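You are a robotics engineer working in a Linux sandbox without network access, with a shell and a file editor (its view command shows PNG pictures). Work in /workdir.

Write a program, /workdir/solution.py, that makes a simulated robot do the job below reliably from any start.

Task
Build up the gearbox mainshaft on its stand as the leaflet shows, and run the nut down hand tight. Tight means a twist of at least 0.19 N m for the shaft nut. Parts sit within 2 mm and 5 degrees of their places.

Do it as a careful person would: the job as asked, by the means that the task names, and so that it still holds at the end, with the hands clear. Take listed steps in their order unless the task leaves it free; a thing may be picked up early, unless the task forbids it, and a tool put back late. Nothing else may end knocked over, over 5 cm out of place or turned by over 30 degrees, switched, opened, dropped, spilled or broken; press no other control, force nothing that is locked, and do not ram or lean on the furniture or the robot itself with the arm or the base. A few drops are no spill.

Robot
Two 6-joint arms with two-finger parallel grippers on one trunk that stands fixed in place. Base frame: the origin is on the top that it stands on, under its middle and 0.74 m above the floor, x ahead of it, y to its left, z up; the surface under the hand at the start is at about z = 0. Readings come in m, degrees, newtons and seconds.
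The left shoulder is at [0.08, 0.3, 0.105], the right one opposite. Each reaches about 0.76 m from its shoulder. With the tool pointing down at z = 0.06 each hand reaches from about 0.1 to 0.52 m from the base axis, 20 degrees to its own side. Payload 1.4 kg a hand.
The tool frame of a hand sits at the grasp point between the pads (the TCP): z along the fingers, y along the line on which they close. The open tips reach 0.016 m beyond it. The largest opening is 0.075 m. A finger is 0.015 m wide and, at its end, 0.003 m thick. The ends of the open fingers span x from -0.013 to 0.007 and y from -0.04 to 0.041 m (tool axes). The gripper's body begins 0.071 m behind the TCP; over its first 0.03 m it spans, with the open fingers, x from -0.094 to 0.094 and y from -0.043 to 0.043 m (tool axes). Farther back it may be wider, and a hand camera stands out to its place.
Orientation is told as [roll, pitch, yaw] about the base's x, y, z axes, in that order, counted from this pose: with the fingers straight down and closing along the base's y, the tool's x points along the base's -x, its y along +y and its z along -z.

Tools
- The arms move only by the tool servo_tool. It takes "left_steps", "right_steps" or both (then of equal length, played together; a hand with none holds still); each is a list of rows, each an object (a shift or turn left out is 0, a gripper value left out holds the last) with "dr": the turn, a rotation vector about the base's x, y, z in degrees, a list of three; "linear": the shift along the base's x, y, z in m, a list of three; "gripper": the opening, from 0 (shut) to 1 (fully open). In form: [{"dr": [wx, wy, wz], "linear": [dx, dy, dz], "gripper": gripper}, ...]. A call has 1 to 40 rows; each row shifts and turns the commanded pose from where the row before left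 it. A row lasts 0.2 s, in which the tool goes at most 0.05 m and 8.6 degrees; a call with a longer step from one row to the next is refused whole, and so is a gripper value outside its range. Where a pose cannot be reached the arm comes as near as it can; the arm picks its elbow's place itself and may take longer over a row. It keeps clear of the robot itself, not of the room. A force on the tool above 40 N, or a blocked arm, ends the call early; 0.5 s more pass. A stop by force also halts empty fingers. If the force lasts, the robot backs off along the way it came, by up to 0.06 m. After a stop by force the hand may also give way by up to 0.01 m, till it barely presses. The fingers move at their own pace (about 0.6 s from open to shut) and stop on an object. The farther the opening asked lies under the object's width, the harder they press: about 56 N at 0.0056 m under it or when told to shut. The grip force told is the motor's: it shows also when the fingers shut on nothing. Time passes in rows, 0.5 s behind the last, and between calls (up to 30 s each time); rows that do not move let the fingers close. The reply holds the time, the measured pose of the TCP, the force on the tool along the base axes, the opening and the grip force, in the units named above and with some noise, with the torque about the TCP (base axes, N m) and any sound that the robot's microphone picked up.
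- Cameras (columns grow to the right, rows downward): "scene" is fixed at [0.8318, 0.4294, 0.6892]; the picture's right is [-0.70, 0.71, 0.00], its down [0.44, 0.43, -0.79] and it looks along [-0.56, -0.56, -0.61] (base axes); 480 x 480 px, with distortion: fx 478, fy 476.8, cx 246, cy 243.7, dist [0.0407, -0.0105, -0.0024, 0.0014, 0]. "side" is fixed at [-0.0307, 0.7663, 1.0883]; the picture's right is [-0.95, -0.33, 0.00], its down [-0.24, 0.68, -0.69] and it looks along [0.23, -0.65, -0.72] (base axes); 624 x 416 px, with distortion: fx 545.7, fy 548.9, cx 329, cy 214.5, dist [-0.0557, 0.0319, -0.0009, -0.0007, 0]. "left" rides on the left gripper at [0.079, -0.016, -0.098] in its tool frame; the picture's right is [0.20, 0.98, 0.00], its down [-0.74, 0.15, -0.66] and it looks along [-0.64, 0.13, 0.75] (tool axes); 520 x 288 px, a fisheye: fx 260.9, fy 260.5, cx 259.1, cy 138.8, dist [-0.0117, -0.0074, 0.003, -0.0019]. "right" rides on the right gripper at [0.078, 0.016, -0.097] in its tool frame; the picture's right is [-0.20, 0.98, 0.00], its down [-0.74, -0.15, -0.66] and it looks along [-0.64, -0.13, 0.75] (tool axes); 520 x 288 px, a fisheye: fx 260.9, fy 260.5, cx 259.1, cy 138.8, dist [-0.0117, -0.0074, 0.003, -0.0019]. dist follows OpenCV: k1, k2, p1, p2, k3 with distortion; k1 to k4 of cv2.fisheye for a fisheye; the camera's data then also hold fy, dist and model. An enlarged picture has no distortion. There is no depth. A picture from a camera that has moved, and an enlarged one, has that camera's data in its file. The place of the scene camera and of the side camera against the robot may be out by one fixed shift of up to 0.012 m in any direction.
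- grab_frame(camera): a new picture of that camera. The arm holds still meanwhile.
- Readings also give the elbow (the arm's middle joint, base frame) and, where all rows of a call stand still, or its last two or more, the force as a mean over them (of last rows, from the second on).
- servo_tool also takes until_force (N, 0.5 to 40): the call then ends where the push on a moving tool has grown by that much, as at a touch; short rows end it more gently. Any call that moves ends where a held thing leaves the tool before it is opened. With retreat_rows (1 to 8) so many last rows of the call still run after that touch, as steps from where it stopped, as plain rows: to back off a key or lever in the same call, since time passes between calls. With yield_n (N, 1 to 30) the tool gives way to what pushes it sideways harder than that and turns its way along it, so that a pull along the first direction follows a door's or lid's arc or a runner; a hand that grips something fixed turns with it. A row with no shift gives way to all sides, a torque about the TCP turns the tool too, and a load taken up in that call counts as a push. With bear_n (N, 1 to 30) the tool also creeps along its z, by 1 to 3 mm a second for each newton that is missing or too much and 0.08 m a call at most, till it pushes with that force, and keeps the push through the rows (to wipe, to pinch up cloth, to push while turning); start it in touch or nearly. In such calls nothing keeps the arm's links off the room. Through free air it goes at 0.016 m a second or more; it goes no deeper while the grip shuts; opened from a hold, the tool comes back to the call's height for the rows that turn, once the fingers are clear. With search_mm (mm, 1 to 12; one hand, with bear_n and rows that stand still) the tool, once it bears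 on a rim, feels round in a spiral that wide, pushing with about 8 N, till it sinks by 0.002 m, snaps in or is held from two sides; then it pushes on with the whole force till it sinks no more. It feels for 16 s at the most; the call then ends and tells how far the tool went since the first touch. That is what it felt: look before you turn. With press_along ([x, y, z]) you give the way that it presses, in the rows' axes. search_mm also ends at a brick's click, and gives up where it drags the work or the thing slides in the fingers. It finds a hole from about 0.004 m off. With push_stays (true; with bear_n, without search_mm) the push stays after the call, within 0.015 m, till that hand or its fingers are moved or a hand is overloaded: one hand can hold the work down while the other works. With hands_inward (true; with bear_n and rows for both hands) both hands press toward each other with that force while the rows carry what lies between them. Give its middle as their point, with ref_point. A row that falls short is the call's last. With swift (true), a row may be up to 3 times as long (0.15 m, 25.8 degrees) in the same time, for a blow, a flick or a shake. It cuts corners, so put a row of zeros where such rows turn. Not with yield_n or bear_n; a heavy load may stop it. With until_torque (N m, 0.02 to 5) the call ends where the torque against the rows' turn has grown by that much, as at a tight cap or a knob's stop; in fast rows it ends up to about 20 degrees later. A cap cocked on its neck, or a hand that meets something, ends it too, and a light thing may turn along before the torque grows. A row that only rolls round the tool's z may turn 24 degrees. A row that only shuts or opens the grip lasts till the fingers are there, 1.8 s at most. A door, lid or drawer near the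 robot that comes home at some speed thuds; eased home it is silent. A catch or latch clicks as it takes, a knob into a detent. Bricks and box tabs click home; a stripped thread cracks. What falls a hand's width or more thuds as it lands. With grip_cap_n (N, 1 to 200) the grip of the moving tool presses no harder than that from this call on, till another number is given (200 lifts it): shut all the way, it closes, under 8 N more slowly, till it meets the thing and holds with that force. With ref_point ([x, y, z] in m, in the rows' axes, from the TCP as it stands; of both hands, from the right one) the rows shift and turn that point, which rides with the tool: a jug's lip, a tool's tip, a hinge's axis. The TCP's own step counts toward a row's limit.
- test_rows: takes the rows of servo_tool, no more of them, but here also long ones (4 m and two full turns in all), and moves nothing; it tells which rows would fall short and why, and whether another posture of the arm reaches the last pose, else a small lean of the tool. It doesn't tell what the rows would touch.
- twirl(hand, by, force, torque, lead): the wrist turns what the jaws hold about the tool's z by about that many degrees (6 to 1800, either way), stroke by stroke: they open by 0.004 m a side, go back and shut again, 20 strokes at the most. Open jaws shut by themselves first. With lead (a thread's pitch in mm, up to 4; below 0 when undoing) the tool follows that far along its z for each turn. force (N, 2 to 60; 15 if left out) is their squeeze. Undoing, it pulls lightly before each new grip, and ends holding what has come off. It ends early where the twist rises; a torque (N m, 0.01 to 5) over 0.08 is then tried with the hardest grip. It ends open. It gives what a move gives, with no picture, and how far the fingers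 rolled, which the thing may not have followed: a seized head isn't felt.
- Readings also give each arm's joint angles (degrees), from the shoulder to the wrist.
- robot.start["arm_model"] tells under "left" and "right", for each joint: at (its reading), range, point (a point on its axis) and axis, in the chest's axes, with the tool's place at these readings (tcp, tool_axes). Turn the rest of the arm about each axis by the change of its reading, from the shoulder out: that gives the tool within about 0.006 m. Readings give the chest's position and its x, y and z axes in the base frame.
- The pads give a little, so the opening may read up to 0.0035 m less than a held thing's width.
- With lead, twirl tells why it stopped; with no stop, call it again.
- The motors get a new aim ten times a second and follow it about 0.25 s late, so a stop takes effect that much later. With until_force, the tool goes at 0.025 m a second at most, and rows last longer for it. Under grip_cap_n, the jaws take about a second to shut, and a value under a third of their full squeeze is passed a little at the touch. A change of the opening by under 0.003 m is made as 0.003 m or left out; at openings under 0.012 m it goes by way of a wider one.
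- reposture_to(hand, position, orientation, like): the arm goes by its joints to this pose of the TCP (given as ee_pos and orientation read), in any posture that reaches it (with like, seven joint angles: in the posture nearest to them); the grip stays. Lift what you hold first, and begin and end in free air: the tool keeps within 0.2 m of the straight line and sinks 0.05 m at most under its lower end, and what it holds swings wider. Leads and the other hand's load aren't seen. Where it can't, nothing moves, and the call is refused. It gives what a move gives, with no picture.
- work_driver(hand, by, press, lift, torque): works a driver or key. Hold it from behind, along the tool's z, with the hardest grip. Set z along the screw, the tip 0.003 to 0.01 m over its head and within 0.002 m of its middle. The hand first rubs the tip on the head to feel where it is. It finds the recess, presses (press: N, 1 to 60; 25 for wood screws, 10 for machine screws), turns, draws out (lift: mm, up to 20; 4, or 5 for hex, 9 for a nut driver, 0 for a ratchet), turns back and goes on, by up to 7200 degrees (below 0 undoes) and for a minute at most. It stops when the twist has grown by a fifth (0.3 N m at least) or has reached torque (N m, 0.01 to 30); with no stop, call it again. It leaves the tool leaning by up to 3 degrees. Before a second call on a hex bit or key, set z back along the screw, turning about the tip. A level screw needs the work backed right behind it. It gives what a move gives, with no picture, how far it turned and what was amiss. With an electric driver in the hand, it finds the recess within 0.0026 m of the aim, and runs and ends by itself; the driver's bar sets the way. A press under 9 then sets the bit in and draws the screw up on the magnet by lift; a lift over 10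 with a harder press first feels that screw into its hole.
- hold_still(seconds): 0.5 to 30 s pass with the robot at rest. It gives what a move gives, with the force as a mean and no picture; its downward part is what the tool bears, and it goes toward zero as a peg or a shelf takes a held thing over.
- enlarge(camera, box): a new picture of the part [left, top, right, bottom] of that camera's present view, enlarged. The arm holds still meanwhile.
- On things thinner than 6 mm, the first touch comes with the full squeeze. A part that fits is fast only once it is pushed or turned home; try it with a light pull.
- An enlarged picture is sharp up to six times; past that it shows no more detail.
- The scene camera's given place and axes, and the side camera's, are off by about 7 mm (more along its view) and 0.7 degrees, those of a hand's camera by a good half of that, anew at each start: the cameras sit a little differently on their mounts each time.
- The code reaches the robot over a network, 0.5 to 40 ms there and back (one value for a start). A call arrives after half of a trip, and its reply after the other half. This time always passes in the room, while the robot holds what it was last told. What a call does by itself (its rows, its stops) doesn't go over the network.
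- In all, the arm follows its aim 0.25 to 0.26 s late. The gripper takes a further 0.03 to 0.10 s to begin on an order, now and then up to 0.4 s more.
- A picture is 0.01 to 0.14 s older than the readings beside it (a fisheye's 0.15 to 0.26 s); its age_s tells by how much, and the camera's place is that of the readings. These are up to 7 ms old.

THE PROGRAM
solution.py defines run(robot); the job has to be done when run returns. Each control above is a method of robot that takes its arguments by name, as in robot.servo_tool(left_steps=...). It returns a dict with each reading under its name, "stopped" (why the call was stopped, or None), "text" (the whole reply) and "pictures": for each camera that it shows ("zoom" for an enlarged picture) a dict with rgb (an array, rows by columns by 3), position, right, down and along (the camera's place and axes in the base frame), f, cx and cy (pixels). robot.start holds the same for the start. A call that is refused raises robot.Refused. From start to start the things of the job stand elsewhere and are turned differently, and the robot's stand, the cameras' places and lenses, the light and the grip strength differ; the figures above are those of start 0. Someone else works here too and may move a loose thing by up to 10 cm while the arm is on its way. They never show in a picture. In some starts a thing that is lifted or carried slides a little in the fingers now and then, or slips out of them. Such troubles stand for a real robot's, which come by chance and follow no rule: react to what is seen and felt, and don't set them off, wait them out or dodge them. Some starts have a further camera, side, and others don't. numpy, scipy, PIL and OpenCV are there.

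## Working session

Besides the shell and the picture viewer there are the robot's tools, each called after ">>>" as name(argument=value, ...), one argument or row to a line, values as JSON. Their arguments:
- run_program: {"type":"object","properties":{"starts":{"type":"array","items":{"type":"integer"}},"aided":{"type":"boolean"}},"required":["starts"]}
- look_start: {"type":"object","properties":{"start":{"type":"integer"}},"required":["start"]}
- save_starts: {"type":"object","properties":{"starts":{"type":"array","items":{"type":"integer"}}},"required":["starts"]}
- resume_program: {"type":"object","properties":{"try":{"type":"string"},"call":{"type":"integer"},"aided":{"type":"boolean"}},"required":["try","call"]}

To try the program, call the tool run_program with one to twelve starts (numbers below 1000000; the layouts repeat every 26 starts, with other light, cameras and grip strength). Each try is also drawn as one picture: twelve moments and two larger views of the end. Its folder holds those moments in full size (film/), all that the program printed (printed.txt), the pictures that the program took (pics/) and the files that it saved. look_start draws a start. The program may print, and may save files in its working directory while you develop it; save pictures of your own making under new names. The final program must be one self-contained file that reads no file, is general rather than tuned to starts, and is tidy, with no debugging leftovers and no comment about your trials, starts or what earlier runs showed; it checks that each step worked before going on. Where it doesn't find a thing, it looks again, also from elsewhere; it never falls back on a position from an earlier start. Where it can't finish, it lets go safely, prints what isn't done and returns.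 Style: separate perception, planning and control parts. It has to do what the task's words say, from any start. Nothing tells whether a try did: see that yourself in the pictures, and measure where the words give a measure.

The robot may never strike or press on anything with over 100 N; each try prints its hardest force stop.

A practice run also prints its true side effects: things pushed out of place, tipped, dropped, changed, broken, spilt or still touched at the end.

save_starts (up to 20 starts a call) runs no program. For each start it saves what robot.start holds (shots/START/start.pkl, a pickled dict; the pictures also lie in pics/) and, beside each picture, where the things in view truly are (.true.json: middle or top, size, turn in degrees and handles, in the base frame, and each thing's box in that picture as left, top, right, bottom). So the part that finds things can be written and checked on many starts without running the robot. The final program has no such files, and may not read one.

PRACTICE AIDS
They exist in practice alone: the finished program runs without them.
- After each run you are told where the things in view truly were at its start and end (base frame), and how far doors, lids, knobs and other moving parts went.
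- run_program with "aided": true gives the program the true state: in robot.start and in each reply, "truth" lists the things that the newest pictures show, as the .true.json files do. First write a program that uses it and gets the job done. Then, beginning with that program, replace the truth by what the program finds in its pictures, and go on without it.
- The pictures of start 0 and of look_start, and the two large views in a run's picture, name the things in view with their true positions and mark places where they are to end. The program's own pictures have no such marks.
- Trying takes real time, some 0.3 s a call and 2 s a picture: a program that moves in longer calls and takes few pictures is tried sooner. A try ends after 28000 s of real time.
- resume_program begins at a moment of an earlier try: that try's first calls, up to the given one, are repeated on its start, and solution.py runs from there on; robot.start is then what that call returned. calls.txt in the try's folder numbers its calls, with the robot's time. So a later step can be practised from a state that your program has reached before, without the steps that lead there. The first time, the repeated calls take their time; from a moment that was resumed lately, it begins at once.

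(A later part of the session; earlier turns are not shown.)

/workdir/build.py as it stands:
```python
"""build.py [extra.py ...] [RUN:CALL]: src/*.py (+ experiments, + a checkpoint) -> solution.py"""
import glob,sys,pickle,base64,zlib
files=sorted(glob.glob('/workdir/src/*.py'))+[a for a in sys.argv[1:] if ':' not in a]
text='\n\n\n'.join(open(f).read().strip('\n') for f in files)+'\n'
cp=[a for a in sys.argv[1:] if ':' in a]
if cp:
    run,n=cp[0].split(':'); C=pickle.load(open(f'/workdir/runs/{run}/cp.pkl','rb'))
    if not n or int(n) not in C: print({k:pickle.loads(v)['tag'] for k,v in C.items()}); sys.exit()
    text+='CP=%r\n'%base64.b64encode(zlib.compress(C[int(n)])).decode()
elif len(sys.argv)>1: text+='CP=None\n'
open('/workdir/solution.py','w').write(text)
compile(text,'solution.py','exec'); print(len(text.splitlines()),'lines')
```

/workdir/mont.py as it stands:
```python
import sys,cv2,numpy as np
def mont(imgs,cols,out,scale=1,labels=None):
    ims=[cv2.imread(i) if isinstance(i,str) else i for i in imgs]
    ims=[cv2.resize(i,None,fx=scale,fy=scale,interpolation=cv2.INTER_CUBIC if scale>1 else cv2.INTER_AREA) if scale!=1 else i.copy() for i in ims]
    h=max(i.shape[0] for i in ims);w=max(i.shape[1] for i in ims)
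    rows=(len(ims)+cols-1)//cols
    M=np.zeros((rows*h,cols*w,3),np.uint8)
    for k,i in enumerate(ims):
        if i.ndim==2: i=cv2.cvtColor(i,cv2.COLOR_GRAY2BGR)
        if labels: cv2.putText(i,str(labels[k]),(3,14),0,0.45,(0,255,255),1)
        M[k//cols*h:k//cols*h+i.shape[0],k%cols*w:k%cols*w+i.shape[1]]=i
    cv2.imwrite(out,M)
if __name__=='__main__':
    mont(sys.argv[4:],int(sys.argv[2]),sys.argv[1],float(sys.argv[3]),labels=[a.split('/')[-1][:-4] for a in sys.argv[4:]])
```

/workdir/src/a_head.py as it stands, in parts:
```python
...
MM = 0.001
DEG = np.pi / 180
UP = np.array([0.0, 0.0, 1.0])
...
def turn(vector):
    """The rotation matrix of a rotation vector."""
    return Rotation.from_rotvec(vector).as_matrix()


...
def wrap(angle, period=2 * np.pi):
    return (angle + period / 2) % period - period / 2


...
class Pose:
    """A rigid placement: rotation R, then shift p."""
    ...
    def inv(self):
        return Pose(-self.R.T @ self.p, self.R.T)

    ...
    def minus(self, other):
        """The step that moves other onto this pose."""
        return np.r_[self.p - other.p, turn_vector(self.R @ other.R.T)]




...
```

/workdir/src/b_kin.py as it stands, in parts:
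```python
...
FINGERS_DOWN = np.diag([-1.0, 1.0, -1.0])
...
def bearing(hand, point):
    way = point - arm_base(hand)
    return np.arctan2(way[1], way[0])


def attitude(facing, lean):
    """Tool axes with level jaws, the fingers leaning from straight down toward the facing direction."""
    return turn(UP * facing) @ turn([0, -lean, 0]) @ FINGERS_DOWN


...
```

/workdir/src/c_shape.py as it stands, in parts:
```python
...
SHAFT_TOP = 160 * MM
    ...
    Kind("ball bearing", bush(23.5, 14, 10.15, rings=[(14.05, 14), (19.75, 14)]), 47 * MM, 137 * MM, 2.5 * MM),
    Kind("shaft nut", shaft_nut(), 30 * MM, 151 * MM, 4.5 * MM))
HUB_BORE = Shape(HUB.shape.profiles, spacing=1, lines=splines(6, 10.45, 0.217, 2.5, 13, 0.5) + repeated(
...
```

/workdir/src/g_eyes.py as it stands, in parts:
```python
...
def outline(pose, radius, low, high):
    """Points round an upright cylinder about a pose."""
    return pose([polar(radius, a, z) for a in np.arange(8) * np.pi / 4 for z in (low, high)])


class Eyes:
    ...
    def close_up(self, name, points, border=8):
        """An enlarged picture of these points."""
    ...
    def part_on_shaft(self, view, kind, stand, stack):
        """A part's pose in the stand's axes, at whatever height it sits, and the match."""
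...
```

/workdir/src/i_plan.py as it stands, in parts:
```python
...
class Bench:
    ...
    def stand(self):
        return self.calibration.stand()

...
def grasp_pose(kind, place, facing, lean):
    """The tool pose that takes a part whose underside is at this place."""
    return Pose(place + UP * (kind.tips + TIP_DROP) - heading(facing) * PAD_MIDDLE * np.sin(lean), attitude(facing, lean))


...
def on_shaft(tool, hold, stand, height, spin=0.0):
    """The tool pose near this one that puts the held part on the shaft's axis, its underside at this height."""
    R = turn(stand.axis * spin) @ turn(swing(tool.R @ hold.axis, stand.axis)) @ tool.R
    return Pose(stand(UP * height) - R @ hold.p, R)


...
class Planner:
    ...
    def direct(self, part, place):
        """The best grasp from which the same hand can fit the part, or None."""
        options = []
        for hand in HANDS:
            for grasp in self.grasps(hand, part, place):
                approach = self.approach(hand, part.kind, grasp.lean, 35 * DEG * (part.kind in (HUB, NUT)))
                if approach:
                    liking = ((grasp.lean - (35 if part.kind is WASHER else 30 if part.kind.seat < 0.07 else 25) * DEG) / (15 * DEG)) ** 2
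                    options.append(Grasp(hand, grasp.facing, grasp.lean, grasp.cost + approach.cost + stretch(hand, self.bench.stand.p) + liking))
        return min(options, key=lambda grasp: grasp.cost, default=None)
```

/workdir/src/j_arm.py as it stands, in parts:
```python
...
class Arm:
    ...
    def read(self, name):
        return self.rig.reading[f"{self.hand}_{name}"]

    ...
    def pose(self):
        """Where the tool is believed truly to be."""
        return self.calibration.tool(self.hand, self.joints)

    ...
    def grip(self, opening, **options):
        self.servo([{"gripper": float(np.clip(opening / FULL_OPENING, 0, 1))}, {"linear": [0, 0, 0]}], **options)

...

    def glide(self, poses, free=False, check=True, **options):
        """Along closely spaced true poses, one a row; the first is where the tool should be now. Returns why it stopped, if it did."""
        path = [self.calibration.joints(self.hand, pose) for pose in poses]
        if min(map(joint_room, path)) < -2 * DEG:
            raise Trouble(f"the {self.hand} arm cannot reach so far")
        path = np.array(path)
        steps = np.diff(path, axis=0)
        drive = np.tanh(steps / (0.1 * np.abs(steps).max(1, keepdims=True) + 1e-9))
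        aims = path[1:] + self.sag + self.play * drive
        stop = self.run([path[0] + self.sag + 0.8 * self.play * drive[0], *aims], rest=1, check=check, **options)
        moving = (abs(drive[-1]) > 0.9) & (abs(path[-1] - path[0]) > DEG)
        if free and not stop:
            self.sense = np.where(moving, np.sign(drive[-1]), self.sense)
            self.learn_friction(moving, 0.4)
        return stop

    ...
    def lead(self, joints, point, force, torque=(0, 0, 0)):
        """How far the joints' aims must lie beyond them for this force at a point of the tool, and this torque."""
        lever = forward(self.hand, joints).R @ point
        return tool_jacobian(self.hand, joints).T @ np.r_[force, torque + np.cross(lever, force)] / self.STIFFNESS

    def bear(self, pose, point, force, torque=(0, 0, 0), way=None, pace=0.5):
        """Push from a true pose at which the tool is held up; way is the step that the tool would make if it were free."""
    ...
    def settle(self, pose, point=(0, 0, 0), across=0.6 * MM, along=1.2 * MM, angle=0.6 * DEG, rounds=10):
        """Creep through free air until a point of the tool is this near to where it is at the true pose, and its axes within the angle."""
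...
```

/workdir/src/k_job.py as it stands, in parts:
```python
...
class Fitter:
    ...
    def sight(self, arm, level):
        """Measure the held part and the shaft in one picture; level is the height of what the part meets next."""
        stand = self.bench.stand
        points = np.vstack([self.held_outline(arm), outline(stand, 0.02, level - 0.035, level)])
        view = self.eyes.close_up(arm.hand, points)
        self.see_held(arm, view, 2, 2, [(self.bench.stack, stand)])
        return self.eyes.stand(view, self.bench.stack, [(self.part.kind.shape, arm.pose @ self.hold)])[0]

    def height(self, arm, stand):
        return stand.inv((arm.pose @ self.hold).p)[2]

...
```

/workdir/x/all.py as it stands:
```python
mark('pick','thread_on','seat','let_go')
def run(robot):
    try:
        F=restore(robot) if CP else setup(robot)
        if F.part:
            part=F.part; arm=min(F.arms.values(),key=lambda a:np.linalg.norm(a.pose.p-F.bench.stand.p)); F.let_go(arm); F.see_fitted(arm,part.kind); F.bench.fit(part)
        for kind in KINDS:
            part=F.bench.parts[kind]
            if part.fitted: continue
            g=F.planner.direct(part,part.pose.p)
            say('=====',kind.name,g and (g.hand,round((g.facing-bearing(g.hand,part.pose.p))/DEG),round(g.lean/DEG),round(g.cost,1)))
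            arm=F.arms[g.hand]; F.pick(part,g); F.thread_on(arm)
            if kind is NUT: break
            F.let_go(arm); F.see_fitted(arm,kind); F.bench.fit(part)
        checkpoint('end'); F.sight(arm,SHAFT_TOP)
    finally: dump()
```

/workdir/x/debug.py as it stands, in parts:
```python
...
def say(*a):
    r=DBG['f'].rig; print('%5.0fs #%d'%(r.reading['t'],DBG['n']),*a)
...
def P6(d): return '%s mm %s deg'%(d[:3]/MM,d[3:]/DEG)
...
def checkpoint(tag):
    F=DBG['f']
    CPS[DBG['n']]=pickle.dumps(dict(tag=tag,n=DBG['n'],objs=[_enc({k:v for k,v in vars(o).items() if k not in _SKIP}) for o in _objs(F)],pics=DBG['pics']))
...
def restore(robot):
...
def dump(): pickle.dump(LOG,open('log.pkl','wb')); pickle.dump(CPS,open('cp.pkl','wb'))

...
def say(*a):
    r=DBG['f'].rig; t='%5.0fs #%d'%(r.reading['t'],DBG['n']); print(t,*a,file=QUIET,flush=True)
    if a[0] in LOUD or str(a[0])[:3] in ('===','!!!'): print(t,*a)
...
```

View /workdir/v/a.png

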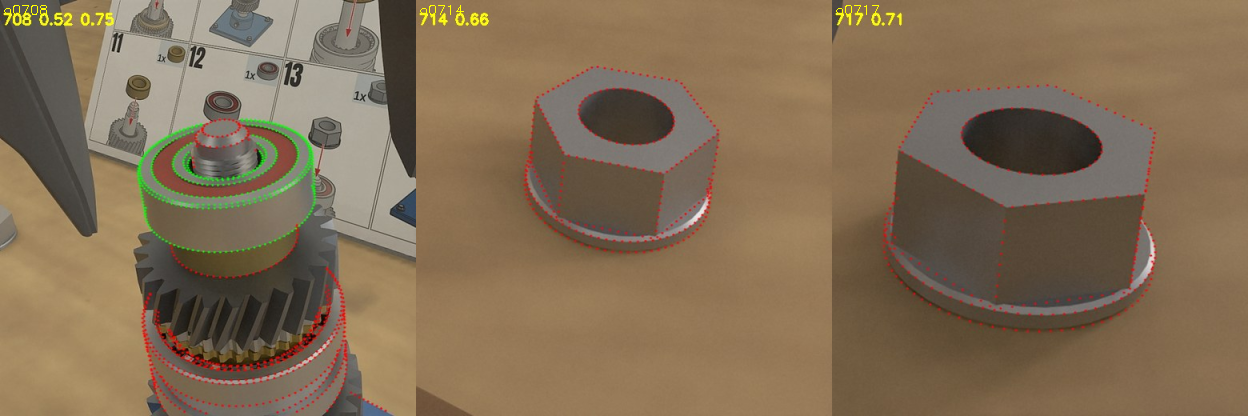

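```bash
cd /workdir && python3 - <<'E'
p='src/c_shape.py'; s=open(p).read()
s=s.replace("151 * MM, 4.5 * MM))","151 * MM, 7 * MM))")
open(p,'w').write(s)
p='src/i_plan.py'; s=open(p).read()
s=s.replace("(35 if part.kind is WASHER else 30 if part.kind.seat < 0.07 else 25)","(35 if part.kind is WASHER else 30 if part.kind.seat < 0.07 else 18 if part.kind is NUT else 25)")
open(p,'w').write(s)
E
python3 build.py x/debug.py x/aided.py x/all.py 016_start1:708
```

```text
1664 lines
```

>>> resume_program(
  try="016_start1",
  call=708,
  aided=true,
)

```text
start 1: the program crashed; ended at 671 s after 21 calls; force stops 0; side effects: ms nut is still touched; picture: runs/017_start1/film.png
truly, at the start (base frame, m): thrust washer middle [0.244, 0.272, 0.019], turned -114.0 degrees; large needle bearing middle [0.097, -0.115, 0.014], turned -39.0 degrees; large gear middle [0.13, -0.001, 0.014], turned 38.0 degrees; synchro ring middle [0.209, 0.195, 0.02], turned -114.0 degrees; synchro hub middle [0.354, -0.161, 0.008], turned 88.0 degrees; selector sleeve middle [0.382, 0.086, 0.012], turned 53.0 degrees; synchro ring middle [0.174, 0.118, 0.02], turned -114.0 degrees; small needle bearing middle [0.274, -0.137, 0.013], turned -97.0 degrees; small gear middle [0.277, -0.275, 0.013], turned -65.0 degrees; spacer middle [0.466, -0.265, 0.006], turned -123.0 degrees; ball bearing middle [0.164, -0.206, 0.007], turned 2.0 degrees; shaft nut middle [0.34, 0.256, 0.008], turned -38.0 degrees; parts board middle [0.209, 0.195, 0.008], turned -114.0 degrees; leaflet middle [0.552, 0.095, 0.133], turned -88.0 degrees
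truly, at the end (base frame, m): large gear middle [0.3, 0.0, 0.069], turned 63.0 degrees; selector sleeve middle [0.3, 0.0, 0.09], turned 10.0 degrees; small gear middle [0.3, 0.0, 0.112], turned -47.0 degrees; spacer middle [0.3, 0.0, 0.131], turned -77.0 degrees; ball bearing middle [0.3, 0.0, 0.144], turned 89.0 degrees; shaft nut middle [0.34, 0.257, 0.008], turned -38.0 degrees; parts board middle [0.209, 0.195, 0.008], turned -114.0 degrees; leaflet middle [0.552, 0.095, 0.133], turned -88.0 degrees
  649s #708 ===== shaft nut ('left', 0, 25, np.float64(0.8))
Traceback (most recent call last):
  File "solution.py", line 1659, in run
    arm=F.arms[g.hand]; F.pick(part,g); F.thread_on(arm)
                        ~~~~~~^^^^^^^^
  File "solution.py", line 1605, in w
    def w(self,*a,_g=getattr(Fitter,name),_n=name,**k): checkpoint(_n); return _g(self,*a,**k)
                                                                               ~~^^^^^^^^^^^^^
  File "solution.py", line 1428, in pick
    raise Trouble(f"the fingers did not close on the {kind.name}")
<run_path>.Trouble: the fingers did not close on the shaft nut
```

```bash
cd /workdir && cut -c1-130 runs/017_start1/trace.txt | tail -22; python3 mont.py v/a.png 3 0.8 $(ls runs/017_start1/o07*|tail -3)
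```

```text
  649s #708 ===== shaft nut ('left', 0, 25, np.float64(0.8))
  655s #711 grip 51.0 -> 51.3 0N
  658s #714 loose_part shaft nut 0.66 d=[4.7 0.6 1.4] tilt [-0.1 -0.4]
  661s #716 line [ 2.5  0.6 -0.4] mm [-0.2 -0.3 -0.4] deg F[-1.8 -1.2 -0.3]
  661s #717 loose_part shaft nut 0.66 d=[-1.1  1.4  0.2] tilt [-0.1 -0.1]
  664s #721 settle True n=4 [ 0.3 -0.2  0.4] mm [-0.5 -0.1 -0.2] deg
  666s #723 line [ 2.3  0.7 -0.8] mm [-0.1 -0.4 -0.1] deg F[0.7 1.6 2.6]
  670s #728 settle True n=5 [-0.1  0.7  0.1] mm [-0.4  0.  -0.1] deg
  671s #729 grip 0.0 -> 33.4 54N
```

View /workdir/v/a.png

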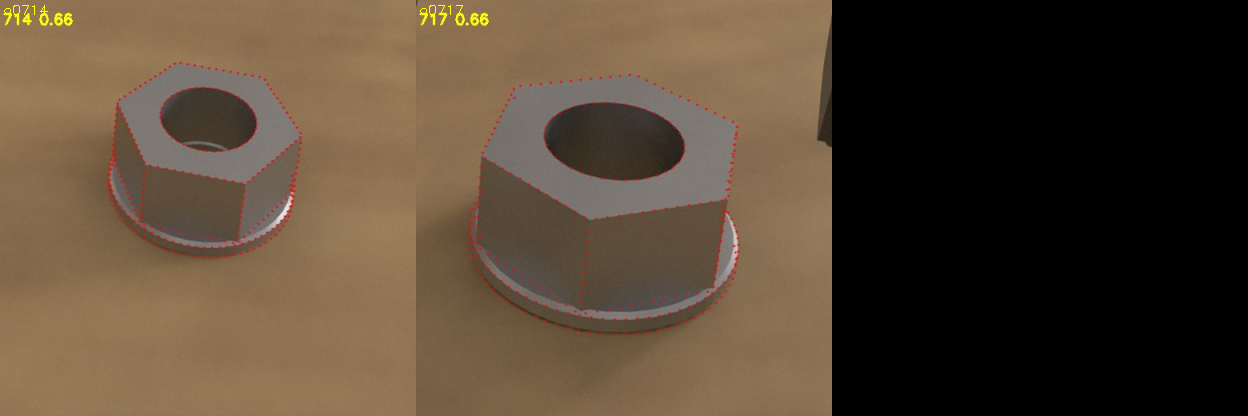

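```bash
cd /workdir && sed -i 's/shaft_nut(), 30 \* MM/shaft_nut(), 34.7 * MM/' src/c_shape.py && python3 build.py x/debug.py x/aided.py x/all.py 016_start1:708
```

```text
1664 lines
```

>>> resume_program(
  try="016_start1",
  call=708,
  aided=true,
)

```text
start 1: the program ran to its end; ended at 685 s after 37 calls; force stops 0; side effects: ms nut is still touched; picture: runs/018_start1/film.png
truly, at the start (base frame, m): thrust washer middle [0.244, 0.272, 0.019], turned -114.0 degrees; large needle bearing middle [0.097, -0.115, 0.014], turned -39.0 degrees; large gear middle [0.13, -0.001, 0.014], turned 38.0 degrees; synchro ring middle [0.209, 0.195, 0.02], turned -114.0 degrees; synchro hub middle [0.354, -0.161, 0.008], turned 88.0 degrees; selector sleeve middle [0.382, 0.086, 0.012], turned 53.0 degrees; synchro ring middle [0.174, 0.118, 0.02], turned -114.0 degrees; small needle bearing middle [0.274, -0.137, 0.013], turned -97.0 degrees; small gear middle [0.277, -0.275, 0.013], turned -65.0 degrees; spacer middle [0.466, -0.265, 0.006], turned -123.0 degrees; ball bearing middle [0.164, -0.206, 0.007], turned 2.0 degrees; shaft nut middle [0.34, 0.256, 0.008], turned -38.0 degrees; parts board middle [0.209, 0.195, 0.008], turned -114.0 degrees; leaflet middle [0.552, 0.095, 0.133], turned -88.0 degrees
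truly, at the end (base frame, m): large gear middle [0.3, 0.0, 0.069], turned 63.0 degrees; selector sleeve middle [0.3, 0.0, 0.09], turned 10.0 degrees; synchro ring middle [0.3, 0.0, 0.103], turned -57.0 degrees; small gear middle [0.3, 0.0, 0.112], turned -47.0 degrees; spacer middle [0.3, 0.0, 0.131], turned -77.0 degrees; ball bearing middle [0.3, 0.0, 0.144], turned 89.0 degrees; shaft nut middle [0.3, 0.0, 0.168], turned -52.0 degrees; parts board middle [0.209, 0.195, 0.008], turned -114.0 degrees; leaflet middle [0.552, 0.095, 0.133], turned -88.0 degrees
  649s #708 ===== shaft nut ('left', 0, 25, np.float64(0.8))
```

```bash
cd /workdir && cut -c1-130 runs/018_start1/trace.txt | tail -n +9; python3 mont.py v/a.png 3 0.8 $(ls runs/018_start1/o07*|tail -n +3)
```

```text
  672s #731 grip 0.0 -> 33.4 54N
  675s #733 line [ 0.2 -0.2  2.4] mm [-0.   0.2 -0. ] deg F[-0.2  0.7 -2.5]
  675s #734 held_part 0.64 [0.3 0.1 0.1] mm [-0.2  0.1 -0.1] deg
  679s #737 held_part 0.63 [-0.1 -0.   0.1] mm [ 0.  -0.1  0.1] deg
  679s #737 stand 0.66 n=407 local-global top [ 0.4 -0.6  0.2] tilt [-0.1  0. ]
  681s #739 line [ 0.1 -0.4 -3. ] mm [0.1 0.1 0. ] deg F[ 1.8 -2.6  2.2]
  683s #742 settle True n=3 [-0.2 -0.2  0. ] mm [-0.2 -0.1 -0. ] deg
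  685s #744 line [-1.2  1.3  4.1] mm [-0.1 -0.1  0. ] deg F[ 1.9 -1.6  5.4]
  685s #744 lower to 154.0 short 4.1
  685s #745 held_part 0.63 [-0.5  0.1 -0.4] mm [-0.1  0.1  0.2] deg
  685s #745 stand 0.65 n=330 local-global top [-0.3  0.3 -0.8] tilt [-0.  0.]
```

View /workdir/v/a.png

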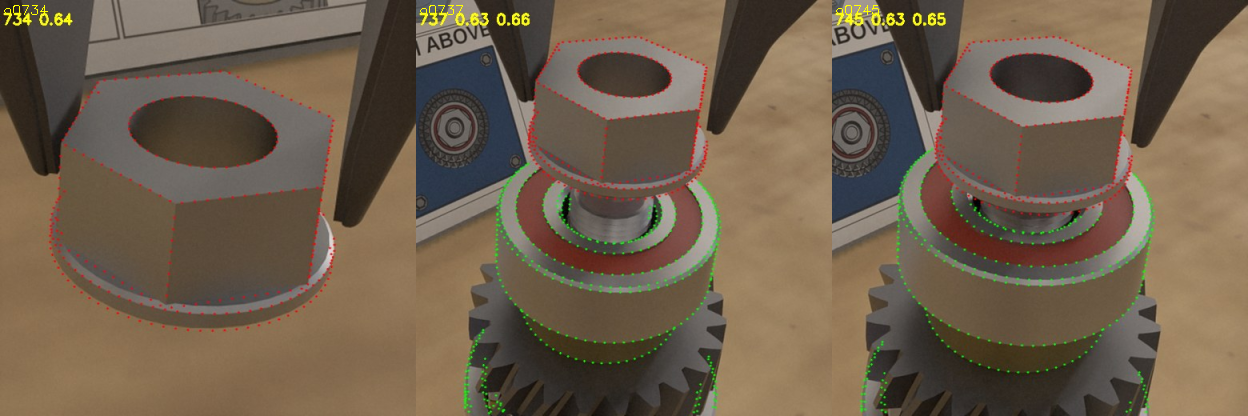

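```bash
cd /workdir && python3 - <<'E'
p='src/j_arm.py'; s=open(p).read()
s=s.replace('''    def glide(self, poses, free=False, check=True, **options):
        """Along closely spaced true poses, one a row; the first is where the tool should be now. Returns why it stopped, if it did."""
''','''    def glide(self, poses, free=False, check=True, push=None, **options):
        """Along closely spaced true poses, one a row, the first being where the tool should be now; push is a point of the
        tool and a force to be kept up there. Returns why it stopped, if it did."""
''')
s=s.replace('''        aims = path[1:] + self.sag + self.play * drive
        stop = self.run([path[0] + self.sag + 0.8 * self.play * drive[0], *aims], rest=1, check=check, **options)
''','''        aims = path + self.sag + self.play * np.vstack([0.8 * drive[0], drive])
        if push:
            aims += [self.lead(joints, *push) for joints in path]
        stop = self.run(aims, rest=1, check=check, **options)
''')
open(p,'w').write(s)
E
cat > x/nut.py <<'E'
def run(robot):
    try:
        F=restore(robot); arm=F.arms['left']; stand=F.sight(arm,SHAFT_TOP); mid=bearing('left',stand.p); lean=25*DEG
        def facing(): return (arm.pose@Pose(R=FINGERS_DOWN)).R[:,1]
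        def fac(): y=arm.pose.R[:,1]; return np.arctan2(-y[0],y[1])
        def at(a,z): return on_shaft(Pose(R=attitude(a,lean)),F.hold,stand,z)
        total=0
        for k in range(NS):
            a=fac(); z=F.height(arm,stand); a0=a
            while a>mid-50*DEG:
                b=a-20*DEG; z=F.height(arm,stand)
                arm.glide([at(x,z) for x in np.linspace(a,b,6)],push=(F.hold.p,-UP*3))
                lag=wrap(fac()-b)/DEG
                say('turn',round(a/DEG),'lag %.1f h %.1f'%(lag,F.height(arm,stand)/MM),'off',stand.inv((arm.pose@F.hold).p)[:2]/MM,'F',np.array(arm.read('contact_force')),'T',np.array(arm.read('wrist_torque'))*10,F.rig.reading['text'].split('t:')[0][:80])
                a=b
                if lag>5: break
            total+=wrap(a0-fac()); z=F.height(arm,stand)
            arm.bear(at(fac(),z),F.hold.p,np.zeros(3)); arm.grip(.048)
            arm.glide([at(x,z+.002) for x in np.linspace(fac(),mid+60*DEG,18)],free=True)
            view=F.eyes.close_up('left',outline(stand,.03,.12,.18)); stand,_=F.eyes.stand(view,F.bench.stack,[(NUT.shape,stand@Pose(UP*z))])
            p,m=F.eyes.part_on_shaft(view,NUT,stand,F.bench.stack); say('===',round(total/DEG),'nut %.2f'%m,P6(p.minus(Pose(R=turn(UP*p.yaw)))),'yaw %.0f'%(p.yaw/DEG%60))
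            checkpoint('stroke')
            if lag>5: break
            arm.settle(at(mid+60*DEG,p.p[2]),F.hold.p,1*MM); arm.grip(0)
    finally: dump()
NS=6
E
python3 build.py x/debug.py x/aided.py x/nut.py 018_start1:744
```

```text
1677 lines
```

>>> resume_program(
  try="018_start1",
  call=744,
  aided=true,
)

```text
start 1: the program ran to its end; ended at 847 s after 142 calls; force stops 0; side effects: ms nut is still touched; picture: runs/019_start1/film.png
truly, at the start (base frame, m): thrust washer middle [0.244, 0.272, 0.019], turned -114.0 degrees; large needle bearing middle [0.097, -0.115, 0.014], turned -39.0 degrees; large gear middle [0.13, -0.001, 0.014], turned 38.0 degrees; synchro ring middle [0.209, 0.195, 0.02], turned -114.0 degrees; synchro hub middle [0.354, -0.161, 0.008], turned 88.0 degrees; selector sleeve middle [0.382, 0.086, 0.012], turned 53.0 degrees; synchro ring middle [0.174, 0.118, 0.02], turned -114.0 degrees; small needle bearing middle [0.274, -0.137, 0.013], turned -97.0 degrees; small gear middle [0.277, -0.275, 0.013], turned -65.0 degrees; spacer middle [0.466, -0.265, 0.006], turned -123.0 degrees; ball bearing middle [0.164, -0.206, 0.007], turned 2.0 degrees; shaft nut middle [0.34, 0.256, 0.008], turned -38.0 degrees; parts board middle [0.209, 0.195, 0.008], turned -114.0 degrees; leaflet middle [0.552, 0.095, 0.133], turned -88.0 degrees
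truly, at the end (base frame, m): large gear middle [0.3, 0.0, 0.069], turned 63.0 degrees; synchro hub middle [0.3, 0.0, 0.091], turned 90.0 degrees; selector sleeve middle [0.3, 0.0, 0.09], turned 10.0 degrees; synchro ring middle [0.3, 0.0, 0.103], turned -57.0 degrees; small gear middle [0.3, 0.0, 0.112], turned -47.0 degrees; spacer middle [0.3, 0.0, 0.131], turned -77.0 degrees; ball bearing middle [0.3, 0.0, 0.144], turned 89.0 degrees; shaft nut middle [0.3, 0.0, 0.165], turned 8.0 degrees; parts board middle [0.209, 0.195, 0.008], turned -114.0 degrees; leaflet middle [0.552, 0.095, 0.133], turned -88.0 degrees
  701s #757 === 60 nut 0.58 [  0.   -0.  159.3] mm [ 0.  -0.3 -0. ] deg yaw 8
  732s #785 === 180 nut 0.58 [  0.2   0.  158.7] mm [ 0.1 -0.3  0. ] deg yaw 8
  762s #812 === 300 nut 0.53 [  0.1   0.  158.2] mm [ 0.2 -0.3 -0. ] deg yaw 8
  791s #837 === 419 nut 0.56 [  0.2  -0.  157.7] mm [ 0.  -0.3 -0. ] deg yaw 8
  816s #858 === 540 nut 0.54 [  0.2   0.  157.2] mm [ 0.1 -0.3  0. ] deg yaw 8
  844s #883 === 659 nut 0.55 [  0.2  -0.  156.7] mm [-0.  -0.3 -0. ] deg yaw 8
```

```bash
cd /workdir && grep -E "turn|===" runs/019_start1/trace.txt | cut -c1-150 | head -40; python3 mont.py v/a.png 3 0.6 $(ls runs/019_start1/o0*|tail -n 6)
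```

```text
  687s #747 turn -52 lag 0.3 h 159.8 off [-0.2  0.8] F [-2.1  2.8 -1.7] T [-0.7  0.6  0.7] 
  689s #749 turn -72 lag 0.4 h 159.5 off [0.1 1. ] F [-2.3  2.4 -2.1] T [0.3 0.  0.8] 
  691s #751 turn -92 lag -0.2 h 159.0 off [0.1 1.3] F [-4.4  3.2 -1.1] T [ 0.6 -1.8  0.3] 
  701s #757 === 60 nut 0.58 [  0.   -0.  159.3] mm [ 0.  -0.3 -0. ] deg yaw 8
  712s #769 turn 9 lag 0.9 h 160.5 off [-1.3  0.2] F [ 1.5 -2.   4.4] T [-3.   0.1  1.2] 
  714s #771 turn -11 lag 0.2 h 160.5 off [-1.   0.8] F [ 2.1 -3.4  6.7] T [0.8 1.1 0.8] 
  716s #773 turn -31 lag 0.7 h 160.5 off [-0.6  1.4] F [ 1.3 -0.8  3.2] T [-0.9  0.2  0.9] 
  718s #775 turn -51 lag 0.3 h 160.6 off [-0.1  2.3] F [-3.6  2.1 -0.7] T [ 0.6 -0.4  0.9] 
  720s #777 turn -71 lag 0.4 h 160.5 off [0.5 2.5] F [-2.5  2.9  1.3] T [ 0.8 -0.8  0.7] 
  722s #779 turn -91 lag 0.1 h 159.9 off [0.8 2.8] F [-3.1  3.4  0.8] T [ 0.2 -1.5  1.1] 
  732s #785 === 180 nut 0.58 [  0.2   0.  158.7] mm [ 0.1 -0.3  0. ] deg yaw 8
  742s #796 turn 9 lag 0.9 h 158.2 off [-1.7  0.2] F [ 2.1 -1.4  4.7] T [-3.  -0.5  1.4] 
  744s #798 turn -11 lag 0.4 h 158.2 off [-1.1  1. ] F [ 1.7 -2.8  6.2] T [1.  0.1 0.9] 
  746s #800 turn -31 lag 0.6 h 158.3 off [-0.9  1.8] F [ 1.5 -1.6  4.1] T [ 0.1 -0.3  0.8] 
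  748s #802 turn -51 lag 0.5 h 158.4 off [-0.7  2.3] F [-3.4  0.9 -0.6] T [-0.2 -1.3  1.1] 
  750s #804 turn -71 lag 0.4 h 158.1 off [0.  2.8] F [-4.   2.8 -0.2] T [-1.3 -3.6  0.9] 
  752s #806 turn -91 lag 0.3 h 157.9 off [0.7 3.2] F [-4.1  3.6 -1.3] T [-1.9 -2.9  0.4] 
  762s #812 === 300 nut 0.53 [  0.1   0.  158.2] mm [ 0.2 -0.3 -0. ] deg yaw 8
  771s #821 turn 8 lag 0.4 h 158.0 off [-0.5 -0. ] F [ 2.4 -2.6  3.7] T [-1.3 -1.   0.7] 
  773s #823 turn -12 lag 0.3 h 158.1 off [-0.6  0.4] F [ 1.4 -1.5  5.4] T [-0.5 -0.8  1.1] 
  775s #825 turn -32 lag 0.5 h 157.8 off [-0.2  1.2] F [ 0.1 -0.2  2.5] T [-0.5 -0.4  0.8] 
  777s #827 turn -52 lag 0.5 h 158.0 off [-0.   1.7] F [-2.3  1.4  0.4] T [0. 0. 1.] 
  779s #829 turn -72 lag 0.4 h 157.8 off [0.3 2.3] F [-2.   2.4 -0.3] T [ 0.9 -0.7  1.1] 
  781s #831 turn -92 lag 0.4 h 157.5 off [0.7 2.8] F [-3.2  3.3  0.4] T [ 0.8 -1.5  0.7] 
  791s #837 === 419 nut 0.56 [  0.2  -0.  157.7] mm [ 0.  -0.3 -0. ] deg yaw 8
  796s #842 turn 9 lag 0.5 h 155.4 off [ 0.3 -0. ] F [ 1.9 -2.2  4.6] T [-0.4 -0.2  1.2] 
  798s #844 turn -11 lag 0.3 h 155.4 off [0.2 0.1] F [ 0.8 -2.4  4.9] T [-0.9 -0.6  0.9] 
  800s #846 turn -31 lag 0.5 h 154.8 off [-0.1  0.5] F [ 0.6 -0.7  4. ] T [-0.2 -1.2  1.2] 
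  802s #848 turn -51 lag 0.3 h 155.2 off [-0.1  0.7] F [-3.   3.1  1.4] T [ 0.2 -1.5  0.9] 
  804s #850 turn -71 lag 0.2 h 155.1 off [-0.1  1.6] F [-2.8  3.3 -0.1] T [-0.3 -1.6  0.7] 
  806s #852 turn -91 lag -0.1 h 154.8 off [-0.2  1.9] F [-4.   2.3 -0.9] T [-0.4 -2.7  0.4] 
  816s #858 === 540 nut 0.54 [  0.2   0.  157.2] mm [ 0.1 -0.3  0. ] deg yaw 8
  824s #867 turn 9 lag 0.3 h 156.5 off [ 0.1 -0.3] F [ 1.6 -2.9  4.8] T [ 0.5 -0.8  0.5] 
  826s #869 turn -11 lag 0.3 h 156.8 off [-0.1 -0.1] F [ 0.8 -2.5  6.2] T [-0.9 -0.1  1.2] 
  828s #871 turn -31 lag 0.2 h 156.6 off [0.1 0.5] F [ 1.3 -2.7  4.6] T [ 0.4 -1.   0.9] 
  830s #873 turn -51 lag 0.3 h 156.6 off [0.1 0.7] F [-2.7  2.8  0.6] T [ 1.4 -0.9  0.4] 
  832s #875 turn -71 lag 0.1 h 156.0 off [0.2 1.5] F [-3.2  2.5  1.1] T [ 0.4 -1.6  1.2] 
  834s #877 turn -91 lag 0.1 h 156.2 off [0.2 2. ] F [-3.3  2.8  1. ] T [ 1.2 -0.6  0.8] 
  844s #883 === 659 nut 0.55 [  0.2  -0.  156.7] mm [-0.  -0.3 -0. ] deg yaw 8
```

View /workdir/v/a.png

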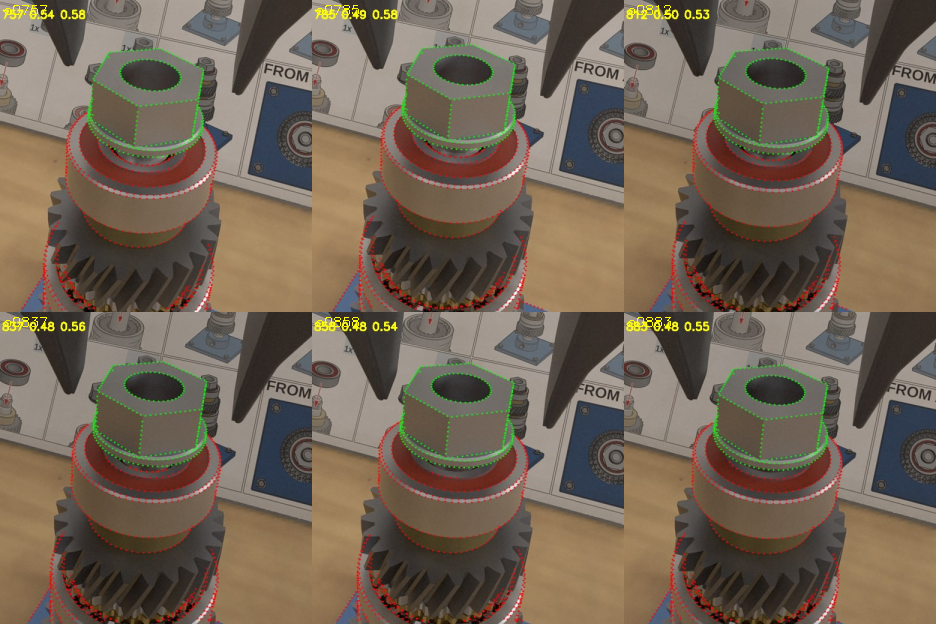

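```bash
cd /workdir && cat > x/nut.py <<'E'
def run(robot):
    try:
        F=restore(robot); arm=F.arms['left']; stand=F.bench.stand; mid=bearing('left',stand.p); lean=25*DEG
        def fac(): y=arm.pose.R[:,1]; return np.arctan2(-y[0],y[1])
        def at(a,z): return grasp_pose(NUT,stand(UP*z),a,lean)
        def look():
            view=F.eyes.close_up('left',outline(F.bench.stand,.03,.12,.18)); stand,_=F.eyes.stand(view,F.bench.stack,[(NUT.shape,F.bench.stand@Pose(UP*.153))])
            p,m=F.eyes.part_on_shaft(view,NUT,stand,F.bench.stack); say('===',round(total/DEG),'nut %.2f'%m,P6(p.minus(Pose(R=turn(UP*p.yaw)))),'yaw %.1f'%(p.yaw/DEG%60))
            return stand,p.p[2]
        total=0; pt=at(0,0).inv(stand.p)
        for k in range(20):
            stand,z=look(); checkpoint('stroke')
            arm.settle(at(mid+60*DEG,z),pt,1.2*MM,angle=DEG); arm.grip(0); a=a0=fac(); tight=False
            step=120*DEG if z>.1522 else 6*DEG
            while a>mid-55*DEG:
                b=a-step
                arm.glide([at(x,z) for x in np.linspace(a,b,int(step/(5*DEG))+2)],push=(pt,-UP*2))
                lag=wrap(fac()-b)/DEG
                say('turn',round(b/DEG),'lag %.1f'%lag,'F',np.array(arm.read('contact_force')),'T',np.array(arm.read('wrist_torque'))*10,'w %.1f'%(arm.width/MM),F.rig.reading['text'].split('t:')[0][:80])
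                a=b
                if lag>7: tight=True; break
            total+=wrap(a0-fac())
            arm.bear(at(fac(),z),pt,np.zeros(3)); arm.grip(.048)
            arm.glide([at(x,z+.001) for x in np.linspace(fac(),mid+60*DEG,22)],free=True)
            if tight: break
        look()
    finally: dump()
E
python3 build.py x/debug.py x/aided.py x/nut.py 019_start1:883
```

```text
1678 lines
```

>>> resume_program(
  try="019_start1",
  call=883,
  aided=true,
)

```text
start 1: the program ran to its end; ended at 1420 s after 623 calls; force stops 0; side effects: none; picture: runs/020_start1/film.png
truly, at the start (base frame, m): thrust washer middle [0.244, 0.272, 0.019], turned -114.0 degrees; large needle bearing middle [0.097, -0.115, 0.014], turned -39.0 degrees; large gear middle [0.13, -0.001, 0.014], turned 38.0 degrees; synchro ring middle [0.209, 0.195, 0.02], turned -114.0 degrees; synchro hub middle [0.354, -0.161, 0.008], turned 88.0 degrees; selector sleeve middle [0.382, 0.086, 0.012], turned 53.0 degrees; synchro ring middle [0.174, 0.118, 0.02], turned -114.0 degrees; small needle bearing middle [0.274, -0.137, 0.013], turned -97.0 degrees; small gear middle [0.277, -0.275, 0.013], turned -65.0 degrees; spacer middle [0.466, -0.265, 0.006], turned -123.0 degrees; ball bearing middle [0.164, -0.206, 0.007], turned 2.0 degrees; shaft nut middle [0.34, 0.256, 0.008], turned -38.0 degrees; parts board middle [0.209, 0.195, 0.008], turned -114.0 degrees; leaflet middle [0.552, 0.095, 0.133], turned -88.0 degrees
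truly, at the end (base frame, m): large gear middle [0.3, 0.0, 0.069], turned 63.0 degrees; synchro hub middle [0.3, 0.0, 0.091], turned 90.0 degrees; selector sleeve middle [0.3, 0.0, 0.09], turned 10.0 degrees; synchro ring middle [0.3, 0.0, 0.103], turned -57.0 degrees; small gear middle [0.3, 0.0, 0.112], turned -47.0 degrees; spacer middle [0.3, 0.0, 0.131], turned -77.0 degrees; ball bearing middle [0.3, 0.0, 0.144], turned 89.0 degrees; shaft nut middle [0.3, 0.0, 0.16], turned -149.0 degrees; parts board middle [0.209, 0.195, 0.008], turned -114.0 degrees; leaflet middle [0.552, 0.095, 0.133], turned -88.0 degrees
== 835 nut 0.55 [ -0.   -0.  153.4] mm [ 0.  -0.4 -0. ] deg yaw 14.4
  983s #979 === 954 nut 0.57 [ -0.1  -0.1 152.9] mm [-0.1 -0.3 -0. ] deg yaw 15.3
 1003s #994 === 1074 nut 0.58 [ -0.1  -0.1 152.4] mm [-0.1 -0.3 -0. ] deg yaw 16.8
 1019s #1005 === 1193 nut 0.56 [ -0.1  -0.1 152. ] mm [-0.1 -0.3  0. ] deg yaw 18.1
 1046s #1040 STOP stopped in row 4 (left hand): the held thing left the tool; the commanded pose is now the measured one 
 1047s #1042 STOP stopped in row 1 (left hand): the held thing left the tool; the commanded pose is now the measured one 
 1059s #1054 === 1315 nut 0.54 [  0.2  -0.  151.6] mm [-0.1 -0.3 -0. ] deg yaw 31.3
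 1076s #1074 STOP stopped in row 4 (left hand): the held thing left the tool; the commanded pose is now the measured one 
 1101s #1106 === 1435 nut 0.54 [ -0.   -0.1 151.7] mm [-0.1 -0.3  0. ] deg yaw 32.4
 1132s #1149 STOP stopped in row 1 (left hand): the held thing left the tool; the commanded pose is now the measured one 
 1144s #1161 === 1557 nut 0.57 [  0.1  -0.  151.6] mm [-0.  -0.3 -0. ] deg yaw 31.5
 1156s #1177 STOP stopped in row 4 (left hand): the held thing left the tool; the commanded pose is now the measured one 
 1182s #1209 === 1677 nut 0.55 [  0.2   0.  151.6] mm [-0.  -0.4 -0. ] deg yaw 31.3
 1199s #1230 STOP stopped in row 4 (left hand): the held thing left the tool; the commanded pose is now the measured one 
 1224s #1262 === 1798 nut 0.58 [  0.   -0.  151.7] mm [-0.  -0.4  0. ] deg yaw 32.2
 1237s #1278 STOP stopped in row 4 (left hand): the held thing left the tool; the commanded pose is now the measured one 
 1263s #1310 === 1919 nut 0.58 [  0.   -0.  151.7] mm [-0.1 -0.4  0. ] deg yaw 33.4
 1278s #1329 STOP stopped in row 4 (left hand): the held thing left the tool; the commanded pose is now the measured one 
 1303s #1361 === 2039 nut 0.55 [  0.2   0.  151.6] mm [-0.  -0.4  0. ] deg yaw 31.4
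 1316s #1376 STOP stopped in row 4 (left hand): the held thing left the tool; the commanded pose is now the measured one 
 1342s #1408 === 2157 nut 0.57 [  0.   -0.  151.7] mm [-0.  -0.4 -0. ] deg yaw 31.2
 1355s #1425 STOP stopped in row 4 (left hand): the held thing left the tool; the commanded pose is now the measured one 
 1381s #1457 === 2277 nut 0.57 [  0.1  -0.  151.6] mm [-0.1 -0.4 -0. ] deg yaw 32.8
 1394s #1474 STOP stopped in row 4 (left hand): the held thing left the tool; the commanded pose is now the measured one 
 1420s #1506 === 2398 nut 0.54 [  0.2   0.  151.6] mm [-0.  -0.4 -0. ] deg yaw 31.3
```

```bash
cd /workdir && grep -E "turn|===" runs/020_start1/trace.txt | cut -c1-150 | tail -32; grep -c . runs/020_start1/trace.txt;  grep -E "settle" runs/020_start1/trace.txt | cut -c1-100 | tail -5
```

```text
 1361s #1433 turn -58 lag 0.6 F [ 2.4 -2.3  2.7] T [-0.2 -0.5  0.2] w 0.0 
 1362s #1435 turn -64 lag 0.5 F [ 1.5 -0.8  0. ] T [-0.5 -1.1  0.5] w 0.0 
 1364s #1437 turn -70 lag 0.2 F [-1.4  0.6 -0.7] T [-0.3 -1.   0.4] w 0.0 
 1365s #1439 turn -76 lag 0.3 F [-1.   1.6 -0.9] T [-0.2 -0.8  0.6] w 0.0 
 1366s #1441 turn -82 lag 0.2 F [-0.1  1.1 -0.3] T [-0.2 -0.9  0.5] w 0.0 
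 1368s #1443 turn -88 lag 0.2 F [-1.4  0.8 -0.8] T [ 0.  -1.   0.2] w 0.0 
 1369s #1445 turn -94 lag 0.0 F [-0.8  2.1 -0.7] T [-0.1 -1.2  0.3] w 0.0 
 1370s #1447 turn -100 lag 0.0 F [-0.5 -0.5 -0.1] T [ 0.  -0.7  0.5] w 0.0 
 1372s #1449 turn -106 lag 0.0 F [-1.2  1.1 -0.5] T [-0.2 -1.   0.4] w 0.0 
 1373s #1451 turn -112 lag -0.1 F [-2.4  0.6 -0.5] T [-0.1 -0.9  0.1] w 0.0 
 1381s #1457 === 2277 nut 0.57 [  0.1  -0.  151.6] mm [-0.1 -0.4 -0. ] deg yaw 32.8
 1385s #1462 turn 3 lag 2.0 F [ 2.3 -3.3  4.6] T [0.7 0.3 3.8] w 28.9 
 1387s #1464 turn -3 lag 3.5 F [ 1.3 -3.7  3.4] T [ 1.7 -1.   7. ] w 28.9 
 1388s #1466 turn -9 lag 6.7 F [-0.5 -4.2  3.2] T [ 2.1 -0.6 12.4] w 29.6 
 1389s #1468 turn -15 lag 6.0 F [ 1.  -4.7  3.7] T [ 1.7  0.7 11.2] w 31.2 
 1391s #1470 turn -21 lag 5.2 F [ 0.9 -4.1  2.9] T [1.9 0.9 9. ] w 31.9 
 1392s #1472 turn -27 lag 4.3 F [ 2.4 -3.9  2.2] T [2.1 0.1 6.7] w 32.7 
 1394s #1474 turn -33 lag 1.4 F [0.7 0.  0.6] T [-0.2 -0.4  0.2] w 0.0 
 1396s #1476 turn -39 lag 0.9 F [ 4.4 -4.2  4.9] T [ 0.5 -0.3  0.7] w 0.0 
 1397s #1478 turn -45 lag 0.7 F [ 3.8 -2.7  2.4] T [ 0.6 -0.4  0.2] w 0.0 
 1398s #1480 turn -51 lag 0.8 F [ 3.8 -4.   4.2] T [ 0.4 -0.4  1. ] w 0.0 
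 1400s #1482 turn -57 lag 0.4 F [ 1.8 -2.5  2.6] T [-0.4 -0.6  0.3] w 0.0 
 1401s #1484 turn -63 lag 0.4 F [ 0.9 -0.5 -0.7] T [-0.6 -0.6  0. ] w 0.0 
 1402s #1486 turn -69 lag 0.4 F [-0.5  0.3 -1.5] T [-0.3 -1.1  0.4] w 0.0 
 1404s #1488 turn -75 lag 0.1 F [-1.4  1.7 -1.5] T [-0.2 -1.   0.6] w 0.0 
 1405s #1490 turn -81 lag 0.2 F [-0.1  1.2 -2.4] T [-0.4 -0.8  0.2] w 0.0 
 1407s #1492 turn -87 lag -0.0 F [-0.9  0.8 -1.1] T [-0.5 -0.9  0.5] w 0.0 
 1408s #1494 turn -93 lag -0.1 F [-1.4  0.6 -1.1] T [-0.3 -0.7  0.3] w 0.0 
 1409s #1496 turn -99 lag -0.5 F [-2.4  1.7 -1.1] T [ 0.4 -1.   0.7] w 0.0 
 1411s #1498 turn -105 lag -0.3 F [-1.3  1.  -0.3] T [ 0.3 -0.7  0.5] w 0.0 
 1412s #1500 turn -111 lag -0.5 F [-2.4  1.6 -0.6] T [-0.2 -0.9  0.5] w 0.0 
 1420s #1506 === 2398 nut 0.54 [  0.2   0.  151.6] mm [-0.  -0.4 -0. ] deg yaw 31.3
343
 1226s #1263 settle True n=1 [-0.2  0.9  0.6] mm [0.2 0.1 0.3] deg
 1266s #1314 settle True n=4 [ 0.5 -0.2  0.2] mm [ 0.3 -0.2  0.5] deg
 1303s #1361 settle True n=0 [-0.1 -0.4 -0.4] mm [ 0.2 -0.1 -0.1] deg
 1344s #1410 settle True n=2 [-0.5  0.6  0.3] mm [0.7 0.1 0.3] deg
 1383s #1459 settle True n=2 [-0.1  0.  -0.3] mm [0.2 0.1 0.4] deg
```

```bash
cd /workdir && grep -E "turn|===|grip" runs/020_start1/trace.txt | cut -c1-130 | awk '{n=substr($2,2)+0; if(n>=975 && n<=1078) print}'; python3 mont.py v/a.png 3 0.7 runs/020_start1/o1005.jpg runs/020_start1/o1054.jpg runs/020_start1/o1506.jpg
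```

```text
  978s #976 grip 48.0 -> 48.3 0N
  983s #979 === 954 nut 0.57 [ -0.1  -0.1 152.9] mm [-0.1 -0.3 -0. ] deg yaw 15.3
  989s #986 grip 0.0 -> 33.4 54N
  995s #988 turn -111 lag 0.5 F [-3.8  3.  -1.2] T [ 0.7 -2.1  0.9] w 33.1 
  998s #991 grip 48.0 -> 48.3 0N
 1003s #994 === 1074 nut 0.58 [ -0.1  -0.1 152.4] mm [-0.1 -0.3 -0. ] deg yaw 16.8
 1006s #997 grip 0.0 -> 33.1 54N
 1012s #999 turn -111 lag 0.3 F [-3.8  4.2 -0.9] T [ 0.3 -2.7  0.6] w 33.1 
 1014s #1002 grip 48.0 -> 48.3 0N
 1019s #1005 === 1193 nut 0.56 [ -0.1  -0.1 152. ] mm [-0.1 -0.3  0. ] deg yaw 18.1
 1023s #1008 grip 0.0 -> 33.1 55N
 1024s #1010 turn 3 lag 0.4 F [ 1.1 -2.2  4.3] T [-1.1 -0.8  0.7] w 33.1 
 1026s #1012 turn -3 lag 0.2 F [ 1.3 -2.3  4.8] T [-0.3 -0.6  1.1] w 33.1 
 1027s #1014 turn -9 lag 0.2 F [ 1.6 -2.5  5.6] T [ 1.  -0.4  1.3] w 33.1 
 1028s #1016 turn -15 lag 0.6 F [ 0.7 -2.1  5.7] T [ 0.4 -0.1  1.4] w 33.1 
 1030s #1018 turn -21 lag 0.3 F [ 1.8 -2.2  5.2] T [-0.2  0.1  0.8] w 32.7 
 1032s #1020 turn -27 lag 0.0 F [ 0.8 -3.1  5.4] T [ 0.6 -0.2  0.6] w 29.3 
 1033s #1022 turn -33 lag 0.5 F [ 1.1 -2.4  4.5] T [ 0.  -0.6  0.7] w 29.3 
 1034s #1024 turn -39 lag 1.1 F [ 0.8 -1.9  5.1] T [ 0.7 -0.6  1.9] w 29.3 
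 1036s #1026 turn -45 lag 1.0 F [-0.2 -2.4  5.6] T [ 0.9 -2.1  2.3] w 29.3 
 1037s #1028 turn -51 lag 1.7 F [ 0.7 -1.6  5.9] T [ 0.9 -2.6  3.6] w 29.3 
 1039s #1030 turn -57 lag 2.2 F [-0.6 -1.7  4.6] T [ 1.5 -2.8  4.1] w 29.3 
 1040s #1032 turn -63 lag 3.0 F [-0.4 -2.   1.2] T [ 1.9 -2.9  5.8] w 29.3 
 1041s #1034 turn -69 lag 6.2 F [-4.7  0.8 -0.2] T [ 1.  -1.7 11.5] w 29.6 
 1043s #1036 turn -75 lag 5.4 F [-2.8  0.9 -0.7] T [ 1.1 -1.   9.6] w 30.8 
 1044s #1038 turn -81 lag 3.9 F [-4.1  0.5 -0.2] T [ 0.8 -1.9  7.6] w 31.5 
 1046s #1040 turn -87 lag -1.2 F [ 0.2 -0.2 -0.6] T [0.3 0.1 0.4] w 0.0 
 1047s #1042 turn -93 lag 4.9 F [-1.  -1.2  0.9] T [-0.8  0.  -0.1] w 0.0 
 1049s #1044 turn -99 lag -1.0 F [-3.   0.1 -0.7] T [-0.5 -0.9  0.5] w 0.0 
 1050s #1046 turn -105 lag -1.2 F [-3.7 -0.1 -0.9] T [-0.4 -0.5  0.3] w 0.0 
 1052s #1048 turn -111 lag -1.3 F [-2.9 -0.2 -0.8] T [-0.2 -0.5  0.4] w 0.0 
 1054s #1051 grip 48.0 -> 48.3 0N
 1059s #1054 === 1315 nut 0.54 [  0.2  -0.  151.6] mm [-0.1 -0.3 -0. ] deg yaw 31.3
 1065s #1060 grip 0.0 -> 31.2 54N
 1067s #1062 turn 3 lag 0.3 F [ 2.5 -3.8  3.4] T [ 0.  -0.7  0.4] w 29.3 
 1068s #1064 turn -3 lag 3.1 F [ 1.7 -4.7  4.9] T [ 2.4 -0.2  6.7] w 29.3 
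 1070s #1066 turn -9 lag 5.4 F [ 0.4 -4.6  5.8] T [ 1.3  0.2 10.9] w 29.6 
 1071s #1068 turn -15 lag 5.2 F [ 1.4 -4.3  4.7] T [ 1.6  0.9 10.6] w 30.8 
 1072s #1070 turn -21 lag 4.6 F [ 1.8 -4.4  4. ] T [2.3 0.5 8.5] w 31.9 
 1074s #1072 turn -27 lag 3.6 F [ 2.  -5.1  2.9] T [2.  0.2 6.2] w 32.3 
 1076s #1074 turn -33 lag 0.4 F [ 0.7 -0.3 -0.1] T [ 0.  -0.3 -0.1] w 0.0 
 1077s #1076 turn -39 lag 0.1 F [ 4.4 -4.   2.3] T [ 0.2 -0.5  0.6] w 0.0 
 1078s #1078 turn -45 lag 0.4 F [ 3.2 -3.5  1.5] T [ 0.6 -0.2  0.9] w 0.0 
```

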